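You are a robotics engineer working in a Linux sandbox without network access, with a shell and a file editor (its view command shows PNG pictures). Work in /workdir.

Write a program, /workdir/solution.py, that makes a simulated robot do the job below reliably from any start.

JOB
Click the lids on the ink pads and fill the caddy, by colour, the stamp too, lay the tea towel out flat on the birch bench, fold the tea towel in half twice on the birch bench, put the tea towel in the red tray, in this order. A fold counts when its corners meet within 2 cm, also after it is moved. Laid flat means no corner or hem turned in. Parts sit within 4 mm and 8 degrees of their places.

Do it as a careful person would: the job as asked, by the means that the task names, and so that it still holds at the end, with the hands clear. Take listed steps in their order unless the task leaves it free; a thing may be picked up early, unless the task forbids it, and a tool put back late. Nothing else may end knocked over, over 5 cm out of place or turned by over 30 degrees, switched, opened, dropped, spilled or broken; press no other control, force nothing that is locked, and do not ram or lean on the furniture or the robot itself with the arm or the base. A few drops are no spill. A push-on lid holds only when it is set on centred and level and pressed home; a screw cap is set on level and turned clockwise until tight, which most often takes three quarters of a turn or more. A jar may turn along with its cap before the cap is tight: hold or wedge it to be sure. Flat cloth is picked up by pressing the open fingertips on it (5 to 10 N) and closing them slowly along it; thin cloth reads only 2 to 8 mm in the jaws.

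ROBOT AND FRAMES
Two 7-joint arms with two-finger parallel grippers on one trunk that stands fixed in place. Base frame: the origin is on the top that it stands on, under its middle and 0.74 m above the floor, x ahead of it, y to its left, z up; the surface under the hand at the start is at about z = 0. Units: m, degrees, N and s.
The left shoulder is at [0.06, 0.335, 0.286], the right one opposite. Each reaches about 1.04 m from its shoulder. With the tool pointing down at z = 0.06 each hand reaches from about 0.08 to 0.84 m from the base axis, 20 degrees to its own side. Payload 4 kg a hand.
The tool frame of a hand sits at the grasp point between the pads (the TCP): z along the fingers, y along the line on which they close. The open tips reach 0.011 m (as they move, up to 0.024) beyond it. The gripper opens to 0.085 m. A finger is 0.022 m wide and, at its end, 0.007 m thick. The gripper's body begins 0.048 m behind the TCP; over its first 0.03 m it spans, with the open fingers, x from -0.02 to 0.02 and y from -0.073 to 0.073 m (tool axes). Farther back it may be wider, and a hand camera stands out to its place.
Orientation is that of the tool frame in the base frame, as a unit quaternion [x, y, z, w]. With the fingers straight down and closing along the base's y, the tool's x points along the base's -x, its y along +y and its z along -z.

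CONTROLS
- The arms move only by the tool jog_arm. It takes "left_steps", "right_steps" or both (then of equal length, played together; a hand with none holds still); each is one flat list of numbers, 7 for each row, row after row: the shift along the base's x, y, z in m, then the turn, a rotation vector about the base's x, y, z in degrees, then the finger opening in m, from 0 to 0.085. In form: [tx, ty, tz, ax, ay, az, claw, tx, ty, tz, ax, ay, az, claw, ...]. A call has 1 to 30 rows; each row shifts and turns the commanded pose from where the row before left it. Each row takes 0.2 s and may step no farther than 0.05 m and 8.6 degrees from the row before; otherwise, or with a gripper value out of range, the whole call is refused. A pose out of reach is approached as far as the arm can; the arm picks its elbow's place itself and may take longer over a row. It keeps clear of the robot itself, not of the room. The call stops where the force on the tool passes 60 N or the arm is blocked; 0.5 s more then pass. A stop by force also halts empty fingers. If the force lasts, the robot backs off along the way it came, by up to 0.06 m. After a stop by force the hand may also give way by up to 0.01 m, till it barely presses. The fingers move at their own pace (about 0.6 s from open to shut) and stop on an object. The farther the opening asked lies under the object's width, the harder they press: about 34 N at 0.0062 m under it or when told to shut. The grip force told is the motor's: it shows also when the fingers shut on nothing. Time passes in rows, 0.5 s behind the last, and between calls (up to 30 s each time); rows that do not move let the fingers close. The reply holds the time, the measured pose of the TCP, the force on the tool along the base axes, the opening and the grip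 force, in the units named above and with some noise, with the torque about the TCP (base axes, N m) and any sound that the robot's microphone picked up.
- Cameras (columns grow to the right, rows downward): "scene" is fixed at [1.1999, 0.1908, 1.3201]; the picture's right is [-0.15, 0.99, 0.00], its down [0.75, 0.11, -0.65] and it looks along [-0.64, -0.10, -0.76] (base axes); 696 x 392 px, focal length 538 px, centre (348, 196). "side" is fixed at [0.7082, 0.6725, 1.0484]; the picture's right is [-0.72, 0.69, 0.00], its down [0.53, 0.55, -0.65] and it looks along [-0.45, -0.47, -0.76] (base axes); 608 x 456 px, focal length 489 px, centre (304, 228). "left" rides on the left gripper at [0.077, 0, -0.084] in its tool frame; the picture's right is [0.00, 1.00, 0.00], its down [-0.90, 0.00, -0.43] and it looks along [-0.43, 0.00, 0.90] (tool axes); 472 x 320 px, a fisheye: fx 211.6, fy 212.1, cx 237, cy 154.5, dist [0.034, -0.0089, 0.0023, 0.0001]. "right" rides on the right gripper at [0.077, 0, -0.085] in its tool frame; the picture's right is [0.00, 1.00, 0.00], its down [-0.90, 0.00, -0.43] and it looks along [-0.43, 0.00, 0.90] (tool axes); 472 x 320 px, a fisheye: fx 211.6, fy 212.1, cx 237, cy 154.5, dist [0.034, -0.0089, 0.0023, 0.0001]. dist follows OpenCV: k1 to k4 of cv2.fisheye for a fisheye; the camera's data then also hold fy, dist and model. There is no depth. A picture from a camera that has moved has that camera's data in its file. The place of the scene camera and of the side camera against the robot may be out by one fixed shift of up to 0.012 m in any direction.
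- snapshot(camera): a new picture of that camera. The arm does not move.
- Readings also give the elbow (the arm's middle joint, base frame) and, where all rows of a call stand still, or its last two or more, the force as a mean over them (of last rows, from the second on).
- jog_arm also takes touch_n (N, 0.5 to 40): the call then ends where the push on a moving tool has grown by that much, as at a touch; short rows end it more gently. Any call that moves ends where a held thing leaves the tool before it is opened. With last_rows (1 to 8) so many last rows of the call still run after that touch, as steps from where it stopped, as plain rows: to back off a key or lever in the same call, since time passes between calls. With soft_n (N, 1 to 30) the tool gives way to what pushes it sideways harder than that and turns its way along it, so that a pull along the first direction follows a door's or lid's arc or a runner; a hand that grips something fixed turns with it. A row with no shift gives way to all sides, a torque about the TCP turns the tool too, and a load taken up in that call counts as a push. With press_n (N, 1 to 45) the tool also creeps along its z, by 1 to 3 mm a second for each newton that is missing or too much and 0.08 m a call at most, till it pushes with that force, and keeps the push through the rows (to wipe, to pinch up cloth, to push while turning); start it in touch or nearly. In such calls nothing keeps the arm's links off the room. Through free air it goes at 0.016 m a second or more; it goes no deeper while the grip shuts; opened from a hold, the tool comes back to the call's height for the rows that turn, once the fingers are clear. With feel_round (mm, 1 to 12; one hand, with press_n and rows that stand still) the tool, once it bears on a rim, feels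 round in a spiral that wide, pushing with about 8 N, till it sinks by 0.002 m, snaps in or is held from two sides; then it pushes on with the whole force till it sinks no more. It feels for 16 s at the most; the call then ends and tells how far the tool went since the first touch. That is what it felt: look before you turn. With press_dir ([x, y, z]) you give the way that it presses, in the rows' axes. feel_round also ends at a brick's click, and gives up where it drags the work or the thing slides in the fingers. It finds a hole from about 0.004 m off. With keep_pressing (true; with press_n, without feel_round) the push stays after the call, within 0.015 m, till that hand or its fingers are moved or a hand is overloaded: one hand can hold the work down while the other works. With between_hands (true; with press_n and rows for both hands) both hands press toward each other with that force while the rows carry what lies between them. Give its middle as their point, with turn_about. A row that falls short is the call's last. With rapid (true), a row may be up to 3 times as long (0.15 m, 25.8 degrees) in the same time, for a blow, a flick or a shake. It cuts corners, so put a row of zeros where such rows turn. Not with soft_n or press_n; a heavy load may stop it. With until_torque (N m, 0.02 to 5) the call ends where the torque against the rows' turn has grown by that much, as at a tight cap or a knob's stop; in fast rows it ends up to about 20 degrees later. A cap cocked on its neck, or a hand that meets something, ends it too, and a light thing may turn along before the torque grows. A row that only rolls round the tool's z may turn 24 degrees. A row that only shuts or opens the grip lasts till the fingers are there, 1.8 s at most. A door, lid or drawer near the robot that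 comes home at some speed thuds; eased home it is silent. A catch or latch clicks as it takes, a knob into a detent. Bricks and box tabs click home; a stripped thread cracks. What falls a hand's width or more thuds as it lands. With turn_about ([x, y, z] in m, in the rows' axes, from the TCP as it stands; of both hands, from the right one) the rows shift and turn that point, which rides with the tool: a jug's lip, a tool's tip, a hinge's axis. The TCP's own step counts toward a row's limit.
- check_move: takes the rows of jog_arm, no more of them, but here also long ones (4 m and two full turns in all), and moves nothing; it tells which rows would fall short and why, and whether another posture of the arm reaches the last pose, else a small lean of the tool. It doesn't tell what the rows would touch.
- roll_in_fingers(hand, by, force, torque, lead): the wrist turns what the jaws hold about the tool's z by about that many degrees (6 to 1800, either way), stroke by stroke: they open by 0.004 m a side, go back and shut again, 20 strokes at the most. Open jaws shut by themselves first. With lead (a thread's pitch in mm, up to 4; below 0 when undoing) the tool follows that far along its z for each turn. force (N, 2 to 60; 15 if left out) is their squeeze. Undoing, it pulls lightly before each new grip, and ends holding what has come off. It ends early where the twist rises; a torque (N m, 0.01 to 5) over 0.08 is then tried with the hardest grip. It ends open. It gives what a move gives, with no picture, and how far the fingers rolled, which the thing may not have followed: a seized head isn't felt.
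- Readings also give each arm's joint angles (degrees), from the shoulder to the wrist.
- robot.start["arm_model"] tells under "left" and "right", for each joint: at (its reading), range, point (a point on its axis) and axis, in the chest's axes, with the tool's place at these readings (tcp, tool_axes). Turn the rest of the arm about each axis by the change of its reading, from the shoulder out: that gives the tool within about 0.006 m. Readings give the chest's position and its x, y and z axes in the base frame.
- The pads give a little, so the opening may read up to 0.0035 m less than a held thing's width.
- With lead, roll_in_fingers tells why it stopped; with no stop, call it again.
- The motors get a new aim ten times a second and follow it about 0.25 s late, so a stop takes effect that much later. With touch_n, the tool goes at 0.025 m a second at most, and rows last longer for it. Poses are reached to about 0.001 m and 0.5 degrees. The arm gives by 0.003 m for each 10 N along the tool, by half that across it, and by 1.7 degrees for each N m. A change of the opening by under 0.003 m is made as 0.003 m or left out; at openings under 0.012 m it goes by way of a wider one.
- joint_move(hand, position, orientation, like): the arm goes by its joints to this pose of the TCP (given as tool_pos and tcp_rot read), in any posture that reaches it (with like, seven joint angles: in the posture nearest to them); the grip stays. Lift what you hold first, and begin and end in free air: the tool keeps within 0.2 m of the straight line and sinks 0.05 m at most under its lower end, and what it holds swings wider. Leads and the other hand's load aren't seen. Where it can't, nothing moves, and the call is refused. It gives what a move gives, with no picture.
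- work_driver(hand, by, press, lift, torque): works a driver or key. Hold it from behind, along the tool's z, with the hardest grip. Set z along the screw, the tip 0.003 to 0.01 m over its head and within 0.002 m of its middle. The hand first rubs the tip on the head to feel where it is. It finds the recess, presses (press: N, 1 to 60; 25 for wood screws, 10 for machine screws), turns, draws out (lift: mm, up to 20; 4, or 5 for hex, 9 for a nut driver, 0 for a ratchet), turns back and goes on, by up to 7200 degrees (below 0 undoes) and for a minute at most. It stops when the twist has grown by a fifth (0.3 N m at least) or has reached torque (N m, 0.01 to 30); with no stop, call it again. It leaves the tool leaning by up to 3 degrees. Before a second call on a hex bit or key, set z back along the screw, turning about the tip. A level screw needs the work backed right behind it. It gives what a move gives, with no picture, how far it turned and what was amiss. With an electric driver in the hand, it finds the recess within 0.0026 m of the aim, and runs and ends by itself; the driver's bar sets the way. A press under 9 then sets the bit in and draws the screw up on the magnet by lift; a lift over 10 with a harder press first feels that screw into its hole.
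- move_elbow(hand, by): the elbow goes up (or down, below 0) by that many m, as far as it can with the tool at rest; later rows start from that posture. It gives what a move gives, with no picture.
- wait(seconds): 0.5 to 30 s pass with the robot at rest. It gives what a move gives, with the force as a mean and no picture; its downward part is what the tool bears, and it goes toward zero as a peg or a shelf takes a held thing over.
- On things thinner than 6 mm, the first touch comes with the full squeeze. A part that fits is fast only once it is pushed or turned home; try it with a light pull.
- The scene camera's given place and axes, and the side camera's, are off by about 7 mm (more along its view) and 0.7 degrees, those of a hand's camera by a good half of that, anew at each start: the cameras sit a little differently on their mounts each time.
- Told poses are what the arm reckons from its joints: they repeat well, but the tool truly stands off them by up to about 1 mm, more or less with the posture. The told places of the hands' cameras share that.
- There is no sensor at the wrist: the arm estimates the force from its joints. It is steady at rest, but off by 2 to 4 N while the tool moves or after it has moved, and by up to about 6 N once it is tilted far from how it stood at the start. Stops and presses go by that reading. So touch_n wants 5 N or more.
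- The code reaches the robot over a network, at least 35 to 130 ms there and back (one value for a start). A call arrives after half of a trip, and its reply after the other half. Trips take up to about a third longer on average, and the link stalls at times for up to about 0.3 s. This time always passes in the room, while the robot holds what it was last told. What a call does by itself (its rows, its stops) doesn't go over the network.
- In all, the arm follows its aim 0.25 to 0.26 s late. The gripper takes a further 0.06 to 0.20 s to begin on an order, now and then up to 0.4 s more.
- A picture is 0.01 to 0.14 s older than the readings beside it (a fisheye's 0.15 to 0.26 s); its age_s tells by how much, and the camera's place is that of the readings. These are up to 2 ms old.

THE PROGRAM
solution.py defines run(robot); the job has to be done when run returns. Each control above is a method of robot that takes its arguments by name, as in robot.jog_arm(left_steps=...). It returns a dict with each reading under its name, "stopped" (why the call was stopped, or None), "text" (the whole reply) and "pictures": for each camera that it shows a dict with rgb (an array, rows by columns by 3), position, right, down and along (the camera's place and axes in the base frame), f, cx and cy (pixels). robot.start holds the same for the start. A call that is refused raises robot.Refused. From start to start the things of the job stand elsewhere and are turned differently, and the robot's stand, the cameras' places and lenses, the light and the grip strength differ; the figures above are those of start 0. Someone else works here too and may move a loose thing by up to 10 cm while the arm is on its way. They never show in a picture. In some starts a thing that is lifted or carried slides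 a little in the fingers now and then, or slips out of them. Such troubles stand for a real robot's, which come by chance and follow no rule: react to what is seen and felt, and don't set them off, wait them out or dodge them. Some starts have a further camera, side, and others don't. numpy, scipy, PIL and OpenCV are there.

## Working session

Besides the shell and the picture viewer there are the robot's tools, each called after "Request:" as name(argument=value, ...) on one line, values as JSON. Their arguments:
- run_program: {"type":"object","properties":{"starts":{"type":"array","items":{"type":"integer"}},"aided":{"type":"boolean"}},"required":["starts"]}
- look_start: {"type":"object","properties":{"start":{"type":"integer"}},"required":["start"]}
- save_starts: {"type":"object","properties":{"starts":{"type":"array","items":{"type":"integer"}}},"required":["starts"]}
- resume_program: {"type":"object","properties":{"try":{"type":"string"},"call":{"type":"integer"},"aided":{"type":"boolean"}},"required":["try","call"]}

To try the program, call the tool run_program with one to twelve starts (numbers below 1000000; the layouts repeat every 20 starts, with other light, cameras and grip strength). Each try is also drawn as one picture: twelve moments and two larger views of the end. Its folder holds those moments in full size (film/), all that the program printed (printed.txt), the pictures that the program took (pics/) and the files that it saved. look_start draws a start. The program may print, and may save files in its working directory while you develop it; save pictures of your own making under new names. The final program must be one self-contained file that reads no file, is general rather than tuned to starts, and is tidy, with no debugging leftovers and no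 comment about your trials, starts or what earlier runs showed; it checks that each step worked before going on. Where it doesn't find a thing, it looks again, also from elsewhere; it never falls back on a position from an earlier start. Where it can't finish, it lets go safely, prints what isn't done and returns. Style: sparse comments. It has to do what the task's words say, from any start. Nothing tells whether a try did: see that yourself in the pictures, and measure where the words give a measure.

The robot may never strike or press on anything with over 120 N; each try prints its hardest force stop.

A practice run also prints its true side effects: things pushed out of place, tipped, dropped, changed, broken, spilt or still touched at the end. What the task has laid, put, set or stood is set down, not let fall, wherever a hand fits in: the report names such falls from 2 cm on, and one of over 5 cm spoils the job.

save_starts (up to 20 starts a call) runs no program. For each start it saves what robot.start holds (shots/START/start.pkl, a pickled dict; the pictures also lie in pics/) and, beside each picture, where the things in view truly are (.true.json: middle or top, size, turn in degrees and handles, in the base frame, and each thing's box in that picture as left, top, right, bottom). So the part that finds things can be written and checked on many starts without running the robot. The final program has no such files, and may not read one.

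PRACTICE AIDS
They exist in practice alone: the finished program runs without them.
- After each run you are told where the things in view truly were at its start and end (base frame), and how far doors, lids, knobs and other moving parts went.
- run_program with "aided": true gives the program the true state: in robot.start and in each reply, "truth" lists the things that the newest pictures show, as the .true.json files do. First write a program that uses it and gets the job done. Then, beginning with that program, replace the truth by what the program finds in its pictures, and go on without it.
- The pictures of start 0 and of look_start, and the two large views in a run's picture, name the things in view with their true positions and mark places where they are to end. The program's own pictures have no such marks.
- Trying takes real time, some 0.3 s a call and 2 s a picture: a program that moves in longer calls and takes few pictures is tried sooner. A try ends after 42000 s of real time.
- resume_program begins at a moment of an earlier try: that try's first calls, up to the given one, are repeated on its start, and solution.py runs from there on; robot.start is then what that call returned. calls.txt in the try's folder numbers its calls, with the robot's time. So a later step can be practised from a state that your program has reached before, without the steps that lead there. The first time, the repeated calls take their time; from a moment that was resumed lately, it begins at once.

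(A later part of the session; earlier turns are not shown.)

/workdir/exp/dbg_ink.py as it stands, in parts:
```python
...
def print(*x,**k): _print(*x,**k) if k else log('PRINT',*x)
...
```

Request:
run_program(starts=[120,121,122,123,124,125,126,127,128,129])

```text
start 120: the program ran to its end; ended at 741 s after 408 calls; force stops 0; side effects: none; picture: runs/074_start120/film.png
truly, at the start (base frame, m): round ink pad middle [0.352, -0.387, 0.02], turned 90.0 degrees; round ink pad middle [0.413, -0.222, 0.02], turned -4.0 degrees; round ink pad middle [0.511, -0.285, 0.02], turned -10.0 degrees; round ink pad middle [0.349, -0.221, 0.02], turned -154.0 degrees; star stamp middle [0.41, -0.331, 0.031], turned 76.0 degrees; ink pad lid middle [0.472, -0.229, 0.014], turned 96.0 degrees; ink pad lid middle [0.418, -0.428, 0.014], turned -73.0 degrees; ink pad lid middle [0.352, -0.315, 0.014], turned -90.0 degrees; ink pad lid middle [0.523, -0.5, 0.008], turned -140.0 degrees; tea towel middle [0.275, 0.039, 0.023], its own corners [[0.381, 0.094, 0.001], [0.293, 0.033, 0.001], [0.182, 0.112, 0.001], [0.245, 0.072, 0.019]], 17% lying open; birch bench top [0.165, 0.03, 0.0], turned 90.0 degrees; towel tray top [0.301, 0.362, 0.004], turned 81.0 degrees; red tray middle [0.301, 0.362, 0.018], turned 81.0 degrees; ink board middle [0.36, -0.315, 0.003], turned 90.0 degrees; ink caddy middle [0.258, -0.315, 0.013], turned 90.0 degrees
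truly, at the end (base frame, m): round ink pad middle [0.286, -0.348, 0.026], turned 101.0 degrees; round ink pad middle [0.286, -0.281, 0.026], turned 6.0 degrees; round ink pad middle [0.232, -0.381, 0.026], turned -41.0 degrees; round ink pad middle [0.232, -0.249, 0.026], turned -155.0 degrees; star stamp middle [0.231, -0.315, 0.037], turned 76.0 degrees; ink pad lid middle [0.286, -0.348, 0.04], turned 106.0 degrees; ink pad lid middle [0.286, -0.281, 0.04], turned -3.0 degrees; ink pad lid middle [0.232, -0.381, 0.04], turned -131.0 degrees; ink pad lid middle [0.232, -0.249, 0.04], turned -139.0 degrees; tea towel middle [0.302, 0.375, 0.008], its own corners [[0.424, 0.426, 0.008], [0.424, 0.427, 0.006], [0.424, 0.417, 0.006], [0.42, 0.425, 0.005]], 26% lying open; birch bench top [0.165, 0.03, 0.0], turned 90.0 degrees; towel tray top [0.301, 0.362, 0.004], turned 81.0 degrees; red tray middle [0.301, 0.362, 0.018], turned 81.0 degrees; yellow t-shirt middle [0.209, -0.57, 0.032], its own corners (two of the hem, then the upper outer ends) [[0.205, -0.491, 0.001], [0.213, -0.563, 0.001], [0.111, -0.619, 0.001], [0.286, -0.515, 0.001]], the middle of its top edge [0.187, -0.654, 0.005], 20% lying open; ink board middle [0.36, -0.315, 0.003], turned 90.0 degrees; ink caddy middle [0.258, -0.315, 0.013], turned 90.0 degrees
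The caddy is filled and the tea towel lies folded in the tray.

start 121: the program ran to its end; ended at 850 s after 467 calls; force stops 0; side effects: none; picture: runs/074_start121/film.png
truly, at the start (base frame, m): round ink pad middle [0.352, -0.387, 0.02], turned 90.0 degrees; round ink pad middle [0.418, -0.243, 0.02], turned 90.0 degrees; round ink pad middle [0.477, -0.273, 0.02], turned -159.0 degrees; round ink pad middle [0.36, -0.199, 0.019], turned -11.0 degrees; star stamp middle [0.418, -0.315, 0.031], turned 90.0 degrees; ink pad lid middle [0.478, -0.195, 0.012], turned -179.0 degrees; ink pad lid middle [0.419, -0.434, 0.012], turned 88.0 degrees; ink pad lid middle [0.352, -0.315, 0.014], turned -90.0 degrees; ink pad lid middle [0.504, -0.419, 0.014], turned -65.0 degrees; tea towel middle [0.296, 0.057, 0.016], its own corners [[0.386, 0.12, 0.001], [0.315, 0.056, 0.001], [0.2, 0.095, 0.002], [0.343, -0.049, 0.001]], 24% lying open; birch bench top [0.165, 0.03, 0.0], turned 90.0 degrees; towel tray top [0.386, 0.328, 0.004], turned 87.0 degrees; red tray middle [0.386, 0.328, 0.018], turned 87.0 degrees; ink board middle [0.36, -0.315, 0.003], turned 90.0 degrees; ink caddy middle [0.258, -0.315, 0.013], turned 90.0 degrees
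truly, at the end (base frame, m): round ink pad middle [0.286, -0.348, 0.026], turned 100.0 degrees; round ink pad middle [0.286, -0.282, 0.026], turned 120.0 degrees; round ink pad middle [0.231, -0.382, 0.026], turned -160.0 degrees; round ink pad middle [0.232, -0.249, 0.026], turned 50.0 degrees; star stamp middle [0.231, -0.316, 0.037], turned 90.0 degrees; ink pad lid middle [0.286, -0.348, 0.04], turned -115.0 degrees; ink pad lid middle [0.286, -0.282, 0.04], turned 179.0 degrees; ink pad lid middle [0.231, -0.382, 0.04], turned -101.0 degrees; ink pad lid middle [0.232, -0.249, 0.04], turned 0.0 degrees; tea towel middle [0.381, 0.335, 0.008], its own corners [[0.489, 0.412, 0.005], [0.488, 0.411, 0.009], [0.492, 0.403, 0.013], [0.487, 0.408, 0.017]], 26% lying open; birch bench top [0.165, 0.03, 0.0], turned 90.0 degrees; towel tray top [0.386, 0.328, 0.004], turned 87.0 degrees; red tray middle [0.386, 0.328, 0.018], turned 87.0 degrees; yellow t-shirt middle [0.209, -0.57, 0.032], its own corners (two of the hem, then the upper outer ends) [[0.205, -0.491, 0.001], [0.213, -0.563, 0.001], [0.111, -0.619, 0.001], [0.286, -0.515, 0.001]], the middle of its top edge [0.187, -0.654, 0.005], 20% lying open; ink board middle [0.36, -0.315, 0.003], turned 90.0 degrees; ink caddy middle [0.258, -0.315, 0.013], turned 90.0 degrees
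The caddy is filled and the tea towel lies folded in the tray.

start 122: the program ran to its end; ended at 1612 s after 763 calls; force stops 0; side effects: none; picture: runs/074_start122/film.png
truly, at the start (base frame, m): round ink pad middle [0.352, -0.387, 0.02], turned 90.0 degrees; round ink pad middle [0.399, -0.259, 0.02], turned 166.0 degrees; round ink pad middle [0.519, -0.329, 0.02], turned -109.0 degrees; round ink pad middle [0.352, -0.194, 0.018], turned -69.0 degrees; star stamp middle [0.418, -0.315, 0.031], turned 90.0 degrees; ink pad lid middle [0.484, -0.243, 0.014], turned -90.0 degrees; ink pad lid middle [0.418, -0.387, 0.014], turned -90.0 degrees; ink pad lid middle [0.352, -0.315, 0.014], turned -90.0 degrees; ink pad lid middle [0.501, -0.42, 0.014], turned -147.0 degrees; tea towel middle [0.257, -0.015, 0.017], its own corners [[0.37, 0.035, 0.001], [0.279, -0.015, 0.001], [0.189, 0.037, 0.001], [0.214, -0.103, 0.001]], 22% lying open; birch bench top [0.165, 0.03, 0.0], turned 90.0 degrees; towel tray top [0.37, 0.361, 0.004], turned 100.0 degrees; ink board middle [0.36, -0.315, 0.003], turned 90.0 degrees; red tray middle [0.37, 0.361, 0.018], turned 100.0 degrees; ink caddy middle [0.258, -0.315, 0.013], turned 90.0 degrees
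truly, at the end (base frame, m): round ink pad middle [0.285, -0.347, 0.026], turned 100.0 degrees; round ink pad middle [0.286, -0.282, 0.026], turned 175.0 degrees; round ink pad middle [0.232, -0.38, 0.026], turned -135.0 degrees; round ink pad middle [0.232, -0.249, 0.026], turned -49.0 degrees; star stamp middle [0.231, -0.315, 0.037], turned 90.0 degrees; ink pad lid middle [0.285, -0.347, 0.04], turned -80.0 degrees; ink pad lid middle [0.286, -0.282, 0.04], turned -81.0 degrees; ink pad lid middle [0.232, -0.38, 0.04], turned -111.0 degrees; ink pad lid middle [0.232, -0.249, 0.04], turned -77.0 degrees; tea towel middle [0.376, 0.366, 0.008], its own corners [[0.472, 0.458, 0.007], [0.468, 0.457, 0.005], [0.464, 0.459, 0.011], [0.466, 0.457, 0.008]], 26% lying open; birch bench top [0.165, 0.03, 0.0], turned 90.0 degrees; towel tray top [0.37, 0.361, 0.004], turned 100.0 degrees; red tray middle [0.37, 0.361, 0.018], turned 100.0 degrees; yellow t-shirt middle [0.209, -0.57, 0.032], its own corners (two of the hem, then the upper outer ends) [[0.205, -0.491, 0.001], [0.213, -0.563, 0.001], [0.111, -0.619, 0.001], [0.286, -0.515, 0.001]], the middle of its top edge [0.187, -0.654, 0.005], 20% lying open; ink board middle [0.36, -0.315, 0.003], turned 90.0 degrees; ink caddy middle [0.258, -0.315, 0.013], turned 90.0 degrees
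Starting on the tea towel again: a layer of the tea towel has slipped out of the fingers.
Trying again: the tea towel is not in sight.
Trying again: the tea towel is not in sight.
The caddy is filled and the tea towel lies folded in the tray.

start 123: the program ran to its end; ended at 913 s after 480 calls; force stops 0; side effects: none; picture: runs/074_start123/film.png
truly, at the start (base frame, m): round ink pad middle [0.361, -0.41, 0.02], turned 54.0 degrees; round ink pad middle [0.418, -0.243, 0.02], turned 90.0 degrees; round ink pad middle [0.484, -0.315, 0.02], turned 90.0 degrees; round ink pad middle [0.352, -0.243, 0.02], turned 90.0 degrees; star stamp middle [0.418, -0.315, 0.031], turned 90.0 degrees; ink pad lid middle [0.484, -0.243, 0.014], turned -90.0 degrees; ink pad lid middle [0.43, -0.414, 0.014], turned -100.0 degrees; ink pad lid middle [0.352, -0.315, 0.014], turned -90.0 degrees; ink pad lid middle [0.535, -0.378, 0.012], turned 59.0 degrees; tea towel middle [0.304, 0.066, 0.019], its own corners [[0.422, 0.098, 0.001], [0.322, 0.076, 0.003], [0.207, 0.156, 0.001], [0.288, -0.022, 0.026]], 18% lying open; birch bench top [0.165, 0.03, 0.0], turned 90.0 degrees; towel tray top [0.342, 0.373, 0.004], turned 104.0 degrees; red tray middle [0.342, 0.373, 0.018], turned 104.0 degrees; ink board middle [0.36, -0.315, 0.003], turned 90.0 degrees; ink caddy middle [0.258, -0.315, 0.013], turned 90.0 degrees
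truly, at the end (base frame, m): round ink pad middle [0.286, -0.349, 0.026], turned 64.0 degrees; round ink pad middle [0.286, -0.283, 0.026], turned 100.0 degrees; round ink pad middle [0.231, -0.381, 0.026], turned 90.0 degrees; round ink pad middle [0.232, -0.249, 0.026], turned 90.0 degrees; star stamp middle [0.231, -0.314, 0.037], turned 91.0 degrees; ink pad lid middle [0.286, -0.349, 0.04], turned -80.0 degrees; ink pad lid middle [0.286, -0.283, 0.04], turned -90.0 degrees; ink pad lid middle [0.231, -0.381, 0.04], turned -100.0 degrees; ink pad lid middle [0.232, -0.249, 0.04], turned 57.0 degrees; tea towel middle [0.332, 0.38, 0.008], its own corners [[0.426, 0.469, 0.007], [0.421, 0.475, 0.005], [0.422, 0.478, 0.009], [0.423, 0.475, 0.008]], 26% lying open; birch bench top [0.165, 0.03, 0.0], turned 90.0 degrees; towel tray top [0.342, 0.373, 0.004], turned 104.0 degrees; red tray middle [0.342, 0.373, 0.018], turned 104.0 degrees; yellow t-shirt middle [0.209, -0.57, 0.032], its own corners (two of the hem, then the upper outer ends) [[0.205, -0.491, 0.001], [0.213, -0.563, 0.001], [0.111, -0.619, 0.001], [0.286, -0.515, 0.001]], the middle of its top edge [0.187, -0.654, 0.005], 20% lying open; ink board middle [0.36, -0.315, 0.003], turned 90.0 degrees; ink caddy middle [0.258, -0.315, 0.013], turned 90.0 degrees
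The caddy is filled and the tea towel lies folded in the tray.

start 124: the program ran to its end; ended at 814 s after 444 calls; force stops 0; side effects: none; picture: runs/074_start124/film.png
truly, at the start (base frame, m): round ink pad middle [0.352, -0.437, 0.02], turned 90.0 degrees; round ink pad middle [0.418, -0.293, 0.02], turned 90.0 degrees; round ink pad middle [0.506, -0.357, 0.02], turned 63.0 degrees; round ink pad middle [0.352, -0.293, 0.02], turned 90.0 degrees; star stamp middle [0.418, -0.365, 0.031], turned 90.0 degrees; ink pad lid middle [0.47, -0.268, 0.014], turned 2.0 degrees; ink pad lid middle [0.418, -0.437, 0.014], turned -90.0 degrees; ink pad lid middle [0.352, -0.365, 0.014], turned -90.0 degrees; ink pad lid middle [0.474, -0.474, 0.014], turned 11.0 degrees; tea towel middle [0.389, 0.022, 0.02], its own corners [[0.504, 0.072, 0.001], [0.406, 0.023, 0.001], [0.284, 0.092, 0.001], [0.412, -0.066, 0.001]], 20% lying open; birch bench top [0.165, -0.02, 0.0], turned 90.0 degrees; towel tray top [0.37, 0.279, 0.004], turned 85.0 degrees; ink board middle [0.36, -0.365, 0.003], turned 90.0 degrees; ink caddy middle [0.258, -0.365, 0.013], turned 90.0 degrees; red tray middle [0.37, 0.279, 0.018], turned 85.0 degrees
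truly, at the end (base frame, m): round ink pad middle [0.285, -0.399, 0.026], turned 90.0 degrees; round ink pad middle [0.286, -0.332, 0.026], turned 109.0 degrees; round ink pad middle [0.231, -0.43, 0.026], turned 42.0 degrees; round ink pad middle [0.232, -0.298, 0.026], turned 88.0 degrees; star stamp middle [0.231, -0.365, 0.037], turned 90.0 degrees; ink pad lid middle [0.285, -0.399, 0.04], turned -18.0 degrees; ink pad lid middle [0.286, -0.332, 0.04], turned -36.0 degrees; ink pad lid middle [0.231, -0.43, 0.04], turned -122.0 degrees; ink pad lid middle [0.232, -0.298, 0.04], turned 83.0 degrees; tea towel middle [0.369, 0.292, 0.008], its own corners [[0.477, 0.367, 0.016], [0.48, 0.364, 0.01], [0.48, 0.36, 0.008], [0.479, 0.362, 0.005]], 26% lying open; birch bench top [0.165, -0.02, 0.0], turned 90.0 degrees; towel tray top [0.37, 0.279, 0.004], turned 85.0 degrees; red tray middle [0.37, 0.279, 0.018], turned 85.0 degrees; yellow t-shirt middle [0.209, -0.62, 0.032], its own corners (two of the hem, then the upper outer ends) [[0.205, -0.541, 0.001], [0.213, -0.613, 0.001], [0.111, -0.669, 0.001], [0.286, -0.565, 0.001]], the middle of its top edge [0.187, -0.704, 0.005], 20% lying open; ink board middle [0.36, -0.365, 0.003], turned 90.0 degrees; ink caddy middle [0.258, -0.365, 0.013], turned 90.0 degrees
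Starting on the tea towel again: a long hem of the tea towel is turned in.
The caddy is filled and the tea towel lies folded in the tray.

start 125: the program ran to its end; ended at 834 s after 440 calls; force stops 0; side effects: none; picture: runs/074_start125/film.png
truly, at the start (base frame, m): round ink pad middle [0.353, -0.397, 0.02], turned -10.0 degrees; round ink pad middle [0.406, -0.208, 0.02], turned -21.0 degrees; round ink pad middle [0.514, -0.316, 0.02], turned 16.0 degrees; round ink pad middle [0.352, -0.243, 0.02], turned 90.0 degrees; star stamp middle [0.418, -0.315, 0.031], turned 90.0 degrees; ink pad lid middle [0.486, -0.201, 0.013], turned -2.0 degrees; ink pad lid middle [0.42, -0.405, 0.014], turned 95.0 degrees; ink pad lid middle [0.352, -0.315, 0.014], turned -90.0 degrees; ink pad lid middle [0.504, -0.378, 0.014], turned -47.0 degrees; tea towel middle [0.323, 0.068, 0.019], its own corners [[0.445, 0.093, 0.001], [0.35, 0.058, 0.002], [0.253, 0.14, 0.001], [0.273, 0.005, 0.024]], 21% lying open; birch bench top [0.165, 0.03, 0.0], turned 90.0 degrees; towel tray top [0.329, 0.324, 0.004], turned 85.0 degrees; red tray middle [0.329, 0.324, 0.018], turned 85.0 degrees; ink board middle [0.36, -0.315, 0.003], turned 90.0 degrees; ink caddy middle [0.258, -0.315, 0.013], turned 90.0 degrees
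truly, at the end (base frame, m): round ink pad middle [0.287, -0.349, 0.026], turned -2.0 degrees; round ink pad middle [0.286, -0.283, 0.026], turned 49.0 degrees; round ink pad middle [0.232, -0.381, 0.026], turned 7.0 degrees; round ink pad middle [0.232, -0.249, 0.026], turned 89.0 degrees; star stamp middle [0.232, -0.315, 0.037], turned 90.0 degrees; ink pad lid middle [0.287, -0.349, 0.04], turned 65.0 degrees; ink pad lid middle [0.286, -0.283, 0.04], turned 105.0 degrees; ink pad lid middle [0.232, -0.381, 0.04], turned -110.0 degrees; ink pad lid middle [0.232, -0.249, 0.04], turned -18.0 degrees; tea towel middle [0.33, 0.334, 0.008], its own corners [[0.445, 0.398, 0.005], [0.447, 0.392, 0.007], [0.443, 0.4, 0.007], [0.438, 0.406, 0.01]], 27% lying open; birch bench top [0.165, 0.03, 0.0], turned 90.0 degrees; towel tray top [0.329, 0.324, 0.004], turned 85.0 degrees; red tray middle [0.329, 0.324, 0.018], turned 85.0 degrees; yellow t-shirt middle [0.209, -0.57, 0.032], its own corners (two of the hem, then the upper outer ends) [[0.205, -0.491, 0.001], [0.213, -0.563, 0.001], [0.111, -0.619, 0.001], [0.286, -0.515, 0.001]], the middle of its top edge [0.187, -0.654, 0.005], 20% lying open; ink board middle [0.36, -0.315, 0.003], turned 90.0 degrees; ink caddy middle [0.259, -0.315, 0.013], turned 90.0 degrees
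The caddy is filled and the tea towel lies folded in the tray.

start 126: the program ran to its end; ended at 1273 s after 629 calls; force stops 0; side effects: none; picture: runs/074_start126/film.png
truly, at the start (base frame, m): round ink pad middle [0.355, -0.403, 0.02], turned 30.0 degrees; round ink pad middle [0.418, -0.243, 0.02], turned 90.0 degrees; round ink pad middle [0.484, -0.315, 0.02], turned 90.0 degrees; round ink pad middle [0.352, -0.243, 0.02], turned 90.0 degrees; star stamp middle [0.418, -0.315, 0.031], turned 90.0 degrees; ink pad lid middle [0.492, -0.217, 0.014], turned -25.0 degrees; ink pad lid middle [0.443, -0.365, 0.014], turned -2.0 degrees; ink pad lid middle [0.352, -0.315, 0.014], turned -90.0 degrees; ink pad lid middle [0.496, -0.39, 0.014], turned -11.0 degrees; tea towel middle [0.269, 0.031, 0.022], its own corners [[0.386, 0.082, 0.001], [0.308, 0.024, 0.001], [0.192, 0.101, 0.001], [0.295, -0.058, 0.001]], 21% lying open; birch bench top [0.165, 0.03, 0.0], turned 90.0 degrees; towel tray top [0.298, 0.336, 0.004], turned 108.0 degrees; red tray middle [0.298, 0.336, 0.018], turned 108.0 degrees; ink board middle [0.36, -0.315, 0.003], turned 90.0 degrees; ink caddy middle [0.258, -0.315, 0.013], turned 90.0 degrees
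truly, at the end (base frame, m): round ink pad middle [0.286, -0.348, 0.026], turned 40.0 degrees; round ink pad middle [0.286, -0.283, 0.026], turned 120.0 degrees; round ink pad middle [0.231, -0.382, 0.026], turned 81.0 degrees; round ink pad middle [0.231, -0.249, 0.026], turned 90.0 degrees; star stamp middle [0.232, -0.316, 0.037], turned 91.0 degrees; ink pad lid middle [0.286, -0.348, 0.04], turned -15.0 degrees; ink pad lid middle [0.286, -0.283, 0.04], turned 77.0 degrees; ink pad lid middle [0.231, -0.382, 0.04], turned -40.0 degrees; ink pad lid middle [0.231, -0.249, 0.04], turned -1.0 degrees; tea towel middle [0.297, 0.341, 0.008], its own corners [[0.376, 0.443, 0.007], [0.37, 0.441, 0.016], [0.378, 0.444, 0.005], [0.383, 0.438, 0.005]], 26% lying open; birch bench top [0.165, 0.03, 0.0], turned 90.0 degrees; towel tray top [0.298, 0.336, 0.004], turned 108.0 degrees; red tray middle [0.298, 0.336, 0.018], turned 108.0 degrees; yellow t-shirt middle [0.209, -0.57, 0.032], its own corners (two of the hem, then the upper outer ends) [[0.205, -0.491, 0.001], [0.213, -0.563, 0.001], [0.111, -0.619, 0.001], [0.286, -0.515, 0.001]], the middle of its top edge [0.187, -0.654, 0.005], 20% lying open; ink board middle [0.36, -0.315, 0.003], turned 90.0 degrees; ink caddy middle [0.258, -0.315, 0.013], turned 90.0 degrees
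Starting on the tea towel again: the corners of the tea towel do not meet.
Starting on the tea towel again: the tea towel's next corner is not in the fingers.
The caddy is filled and the tea towel lies folded in the tray.

start 127: the program ran to its end; ended at 1318 s after 638 calls; force stops 0; side effects: none; picture: runs/074_start127/film.png
truly, at the start (base frame, m): round ink pad middle [0.352, -0.387, 0.02], turned 90.0 degrees; round ink pad middle [0.409, -0.227, 0.02], turned 104.0 degrees; round ink pad middle [0.504, -0.31, 0.02], turned -57.0 degrees; round ink pad middle [0.352, -0.243, 0.02], turned 90.0 degrees; star stamp middle [0.418, -0.315, 0.031], turned 90.0 degrees; ink pad lid middle [0.503, -0.251, 0.014], turned -81.0 degrees; ink pad lid middle [0.404, -0.417, 0.014], turned 92.0 degrees; ink pad lid middle [0.353, -0.332, 0.014], turned -111.0 degrees; ink pad lid middle [0.477, -0.433, 0.012], turned 82.0 degrees; tea towel middle [0.311, 0.089, 0.021], its own corners [[0.429, 0.139, 0.001], [0.354, 0.088, 0.001], [0.241, 0.156, 0.001], [0.249, 0.117, 0.033]], 18% lying open; birch bench top [0.165, 0.03, 0.0], turned 90.0 degrees; towel tray top [0.368, 0.417, 0.004], turned 77.0 degrees; red tray middle [0.368, 0.417, 0.018], turned 77.0 degrees; ink board middle [0.36, -0.315, 0.003], turned 90.0 degrees; ink caddy middle [0.258, -0.315, 0.013], turned 90.0 degrees
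truly, at the end (base frame, m): round ink pad middle [0.286, -0.348, 0.026], turned 100.0 degrees; round ink pad middle [0.286, -0.283, 0.026], turned 134.0 degrees; round ink pad middle [0.232, -0.381, 0.026], turned -67.0 degrees; round ink pad middle [0.231, -0.249, 0.026], turned 80.0 degrees; star stamp middle [0.231, -0.314, 0.037], turned 90.0 degrees; ink pad lid middle [0.286, -0.348, 0.04], turned -52.0 degrees; ink pad lid middle [0.286, -0.283, 0.04], turned 173.0 degrees; ink pad lid middle [0.232, -0.381, 0.04], turned 139.0 degrees; ink pad lid middle [0.231, -0.249, 0.04], turned 147.0 degrees; tea towel middle [0.367, 0.425, 0.008], its own corners [[0.489, 0.477, 0.009], [0.487, 0.481, 0.005], [0.486, 0.475, 0.019], [0.487, 0.471, 0.013]], 27% lying open; birch bench top [0.165, 0.03, 0.0], turned 90.0 degrees; towel tray top [0.368, 0.417, 0.004], turned 77.0 degrees; red tray middle [0.368, 0.417, 0.018], turned 77.0 degrees; yellow t-shirt middle [0.209, -0.57, 0.032], its own corners (two of the hem, then the upper outer ends) [[0.205, -0.491, 0.001], [0.213, -0.563, 0.001], [0.111, -0.619, 0.001], [0.286, -0.515, 0.001]], the middle of its top edge [0.187, -0.654, 0.005], 20% lying open; ink board middle [0.36, -0.315, 0.003], turned 90.0 degrees; ink caddy middle [0.258, -0.315, 0.013], turned 90.0 degrees
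Starting on the tea towel again: not all layers of the tea towel are in the fingers.
Starting on the tea towel again: a long hem of the tea towel is turned in.
Starting on the tea towel again: a corner of the tea towel is hidden.
The caddy is filled and the tea towel lies folded in the tray.

start 128: the program ran to its end; ended at 724 s after 388 calls; force stops 0; side effects: none; picture: runs/074_start128/film.png
truly, at the start (base frame, m): round ink pad middle [0.352, -0.387, 0.02], turned 90.0 degrees; round ink pad middle [0.418, -0.243, 0.02], turned 90.0 degrees; round ink pad middle [0.484, -0.315, 0.02], turned 90.0 degrees; round ink pad middle [0.352, -0.243, 0.02], turned 90.0 degrees; star stamp middle [0.418, -0.315, 0.031], turned 90.0 degrees; ink pad lid middle [0.521, -0.213, 0.012], turned -126.0 degrees; ink pad lid middle [0.418, -0.387, 0.014], turned -90.0 degrees; ink pad lid middle [0.352, -0.315, 0.014], turned -90.0 degrees; ink pad lid middle [0.484, -0.387, 0.014], turned -90.0 degrees; tea towel middle [0.256, 0.039, 0.021], its own corners [[0.373, 0.061, 0.001], [0.275, 0.025, 0.001], [0.2, 0.102, 0.001], [0.19, -0.017, 0.001]], 18% lying open; birch bench top [0.165, 0.03, 0.0], turned 90.0 degrees; towel tray top [0.378, 0.36, 0.004], turned 102.0 degrees; ink board middle [0.36, -0.315, 0.003], turned 90.0 degrees; red tray middle [0.378, 0.36, 0.018], turned 102.0 degrees; ink caddy middle [0.258, -0.315, 0.013], turned 90.0 degrees
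truly, at the end (base frame, m): round ink pad middle [0.286, -0.349, 0.026], turned 100.0 degrees; round ink pad middle [0.286, -0.282, 0.026], turned 99.0 degrees; round ink pad middle [0.231, -0.381, 0.026], turned 80.0 degrees; round ink pad middle [0.231, -0.249, 0.026], turned 81.0 degrees; star stamp middle [0.231, -0.315, 0.037], turned 90.0 degrees; ink pad lid middle [0.286, -0.349, 0.04], turned -157.0 degrees; ink pad lid middle [0.286, -0.282, 0.04], turned -81.0 degrees; ink pad lid middle [0.231, -0.381, 0.04], turned -110.0 degrees; ink pad lid middle [0.231, -0.249, 0.04], turned -89.0 degrees; tea towel middle [0.375, 0.371, 0.008], its own corners [[0.464, 0.465, 0.01], [0.466, 0.465, 0.009], [0.468, 0.462, 0.006], [0.464, 0.465, 0.005]], 26% lying open; birch bench top [0.165, 0.03, 0.0], turned 90.0 degrees; towel tray top [0.378, 0.36, 0.004], turned 102.0 degrees; red tray middle [0.378, 0.36, 0.018], turned 102.0 degrees; yellow t-shirt middle [0.209, -0.57, 0.032], its own corners (two of the hem, then the upper outer ends) [[0.205, -0.491, 0.001], [0.213, -0.563, 0.001], [0.111, -0.619, 0.001], [0.286, -0.515, 0.001]], the middle of its top edge [0.187, -0.654, 0.005], 20% lying open; ink board middle [0.36, -0.315, 0.003], turned 90.0 degrees; ink caddy middle [0.258, -0.315, 0.013], turned 90.0 degrees
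The caddy is filled and the tea towel lies folded in the tray.

start 129: the program ran to its end; ended at 829 s after 444 calls; force stops 0; side effects: none; picture: runs/074_start129/film.png
truly, at the start (base frame, m): round ink pad middle [0.351, -0.434, 0.018], turned -99.0 degrees; round ink pad middle [0.409, -0.207, 0.02], turned 125.0 degrees; round ink pad middle [0.497, -0.33, 0.02], turned -44.0 degrees; round ink pad middle [0.352, -0.243, 0.02], turned 90.0 degrees; star stamp middle [0.437, -0.316, 0.031], turned 12.0 degrees; ink pad lid middle [0.484, -0.243, 0.014], turned -90.0 degrees; ink pad lid middle [0.418, -0.387, 0.014], turned -90.0 degrees; ink pad lid middle [0.352, -0.315, 0.014], turned -90.0 degrees; ink pad lid middle [0.514, -0.432, 0.012], turned 158.0 degrees; tea towel middle [0.293, 0.083, 0.021], its own corners [[0.392, 0.14, 0.001], [0.311, 0.081, 0.001], [0.208, 0.134, 0.001], [0.307, 0.036, 0.001]], 18% lying open; birch bench top [0.165, 0.03, 0.0], turned 90.0 degrees; towel tray top [0.378, 0.4, 0.004], turned 94.0 degrees; red tray middle [0.378, 0.4, 0.018], turned 94.0 degrees; ink board middle [0.36, -0.315, 0.003], turned 90.0 degrees; ink caddy middle [0.258, -0.315, 0.013], turned 90.0 degrees
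truly, at the end (base frame, m): round ink pad middle [0.287, -0.348, 0.026], turned -30.0 degrees; round ink pad middle [0.287, -0.282, 0.026], turned -166.0 degrees; round ink pad middle [0.232, -0.381, 0.026], turned -55.0 degrees; round ink pad middle [0.232, -0.249, 0.026], turned 90.0 degrees; star stamp middle [0.231, -0.315, 0.037], turned 12.0 degrees; ink pad lid middle [0.287, -0.348, 0.04], turned -81.0 degrees; ink pad lid middle [0.287, -0.282, 0.04], turned -81.0 degrees; ink pad lid middle [0.232, -0.381, 0.04], turned -111.0 degrees; ink pad lid middle [0.232, -0.249, 0.04], turned -133.0 degrees; tea towel middle [0.374, 0.413, 0.008], its own corners [[0.477, 0.496, 0.014], [0.476, 0.493, 0.007], [0.479, 0.49, 0.005], [0.477, 0.494, 0.005]], 26% lying open; birch bench top [0.165, 0.03, 0.0], turned 90.0 degrees; towel tray top [0.378, 0.4, 0.004], turned 94.0 degrees; red tray middle [0.378, 0.4, 0.018], turned 94.0 degrees; yellow t-shirt middle [0.209, -0.57, 0.032], its own corners (two of the hem, then the upper outer ends) [[0.205, -0.491, 0.001], [0.213, -0.563, 0.001], [0.111, -0.619, 0.001], [0.286, -0.515, 0.001]], the middle of its top edge [0.187, -0.654, 0.005], 20% lying open; ink board middle [0.36, -0.315, 0.003], turned 90.0 degrees; ink caddy middle [0.259, -0.315, 0.013], turned 90.0 degrees
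The caddy is filled and the tea towel lies folded in the tray.
```

```bash
cd /workdir && cat > dev/spread.py <<'E'
import sys,numpy as np
from scipy.spatial.distance import pdist
for l in sys.stdin:
    k,c=l.split(' ',1); print(k,round(1000*pdist(eval(c)).max()),end='; ')
E
python3 dev/spread.py <<'E'
120 [[0.424, 0.426, 0.008], [0.424, 0.427, 0.006], [0.424, 0.417, 0.006], [0.42, 0.425, 0.005]]
121 [[0.489, 0.412, 0.005], [0.488, 0.411, 0.009], [0.492, 0.403, 0.013], [0.487, 0.408, 0.017]]
122 [[0.472, 0.458, 0.007], [0.468, 0.457, 0.005], [0.464, 0.459, 0.011], [0.466, 0.457, 0.008]]
123 [[0.426, 0.469, 0.007], [0.421, 0.475, 0.005], [0.422, 0.478, 0.009], [0.423, 0.475, 0.008]]
124 [[0.477, 0.367, 0.016], [0.48, 0.364, 0.01], [0.48, 0.36, 0.008], [0.479, 0.362, 0.005]]
125 [[0.445, 0.398, 0.005], [0.447, 0.392, 0.007], [0.443, 0.4, 0.007], [0.438, 0.406, 0.01]]
126 [[0.376, 0.443, 0.007], [0.37, 0.441, 0.016], [0.378, 0.444, 0.005], [0.383, 0.438, 0.005]]
127 [[0.489, 0.477, 0.009], [0.487, 0.481, 0.005], [0.486, 0.475, 0.019], [0.487, 0.471, 0.013]]
128 [[0.464, 0.465, 0.01], [0.466, 0.465, 0.009], [0.468, 0.462, 0.006], [0.464, 0.465, 0.005]]
129 [[0.477, 0.496, 0.014], [0.476, 0.493, 0.007], [0.479, 0.49, 0.005], [0.477, 0.494, 0.005]]
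E
sed -n '/def take_heap/,/def take_short_hem/p' src/f_towel.py | tail -n +14; python3 dev/up.py 074_start122 380 640 6 both
```

```text
120 10; 121 13; 122 9; 123 10; 124 12; 125 17; 126 17; 127 15; 128 6; 129 11;         tip = max((cloth.tip(heading(angle)) for angle in range(0, 360, 20)), key=merit)
        self.tried.append(tip)
        hand = "left" if tip[1] > 0.04 else "right"
        if norm(tip - SHOULDER[hand][:2]) < 0.29:
            hand = OTHER[hand]
        self.arms.go({OTHER[hand]: [self.aside(OTHER[hand])]})
        self.pinch_tips(cloth, {hand: tip}, 0.022)
        return hand

    def lowest_tip(self, holder, yaw, trail):
        """Let the towel hang and trail its lowest tip on the bench."""
        taker, side = OTHER[holder], SIDE[holder]
        path = [tip_pose(self.spot(back, side * y), z, down(side * yaw)) for back, y, z in trail]
        self.arms.claw[taker] = OPEN
        self.carry({holder: path[:2], taker: [self.aside(taker)] * 2})
        self.carry({holder: path[2:]}, speed=0.2)
        tip = self.spot(0.13, -side * 0.04)
        for height in (0.3, 0.26, 0.26):
            above = np.array([max(tip[0], self.spot(0.17)[0]), tip[1]])
            cloth = self.see({taker: lens_pose(above, height, down(-side * 25, 18))})
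            tip = cloth.tip(heading(-side * 25))
            if cloth.shows(tip) and norm(tip - above) < 0.1:
                break
        if norm(tip - self.tips(holder)[:2]) < 0.17:
            raise Trouble("the tea towel's lowest tip does not show")
        return cloth, {taker: tip}

    def take_lowest(self, holder):
        try:
            found = self.lowest_tip(holder, 150, [(0.2, 0.0, 0.4), (0.055, -0.07, 0.545), (0.27, 0.03, 0.33), (0.415, 0.1, 0.16)])
        except Trouble:
            if not self.holding:
                raise
            found = self.lowest_tip(holder, -15, [(0.3, 0.05, 0.33), (0.1, -0.06, 0.33), (0.28, 0.03, 0.13), (0.39, 0.09, 0.04)])
        self.pinch_tips(*found, 0.019)

    def take_diagonal(self):
        """Hand over hand, till the hands hold opposite corners."""
        for turn in range(9):
            try:
                holder = next(iter(self.holding), None) or self.take_heap()
                taker = OTHER[holder]
                self.take_lowest(holder)
                span = min(self.span(), 0.4)
                lean = 35 * (span < APART + 0.04)
                self.sweep([(self.spot(0.2), 0.22, 0)], span, 90, lean, SIDE[holder] * 35)
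                self.sweep([(self.spot(0.15, 0.03), 0.3, 0)], span, 90, lean)
                if self.stretch(0.525) > 0.5 - 0.006 * turn:
                    return
                if self.span() > 0.28:
                    self.carry({h: [tip_pose(self.spot(back, SIDE[h] * y), z, down(SIDE[h] * 120))]
                                for h, back, y, z in ((taker, 0.17, 0.04, 0.36), (holder, 0.25, 0.16, 0.2))})
                self.release([holder], 0.06, [0, SIDE[holder] * 0.04])
            except Trouble as trouble:
                print(f"Trying again: {trouble}.")
                if len(self.holding) > 1 or turn % 2:
                    self.put_down()
        raise Trouble("two opposite corners of the tea towel were not found")

    def take_short_hem(self):
12
```

View /workdir/runs/074_start122/film.png

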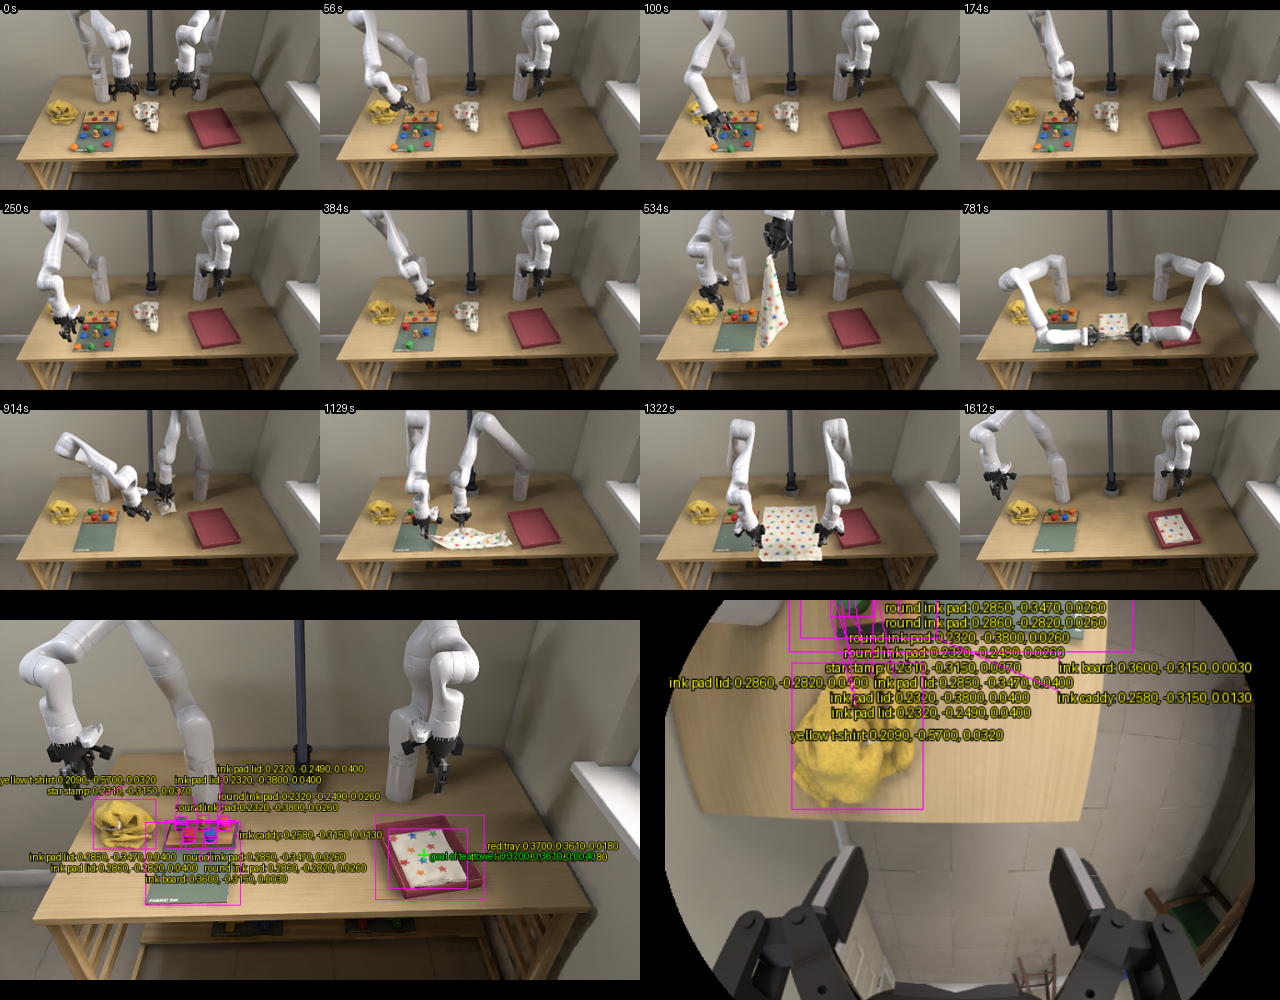

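```bash
cd /workdir && cmp solution.py exp/final_074.py && wc -l solution.py && python -m py_compile solution.py && grep -nE "open\(|pickle|truth|imwrite|\.save\(|DEBUG|start [0-9]" solution.py | head; ls runs | tail -12; ls exp | head -80
```

```text
1877 solution.py
073_start84
073_start85
074_start120
074_start121
074_start122
074_start123
074_start124
074_start125
074_start126
074_start127
074_start128
074_start129
b_sight_060.py
b_sight_071.py
c1.py
d_ink_060.py
d_ink_070.py
d_ink_071.py
dbg.py
dbg_ink.py
dbg_towel.py
drop.py
drop2.py
drop3.py
drop4.py
e1.py
e2.py
e3.py
e4.py
e5.py
e6.py
e7.py
e8.py
e9.py
e_cloth_face.py
f_towel_042.py
f_towel_047.py
f_towel_049.py
f_towel_055.py
f_towel_060.py
f_towel_063.py
f_towel_C.py
f_towel_P.py
f_towel_Q.py
f_towel_face.py
f_towel_flip.py
f_towel_straddle.py
final_064.py
final_069.py
final_074.py
lib3.py
lib4.py
r_all.py
r_b.py
r_c1.py
r_c2.py
r_close.py
r_f1.py
r_ff.py
r_fold.py
r_g1.py
r_g2.py
r_ink.py
r_iron.py
r_p2.py
r_sp.py
r_t1.py
r_u.py
res.py
x.py
```

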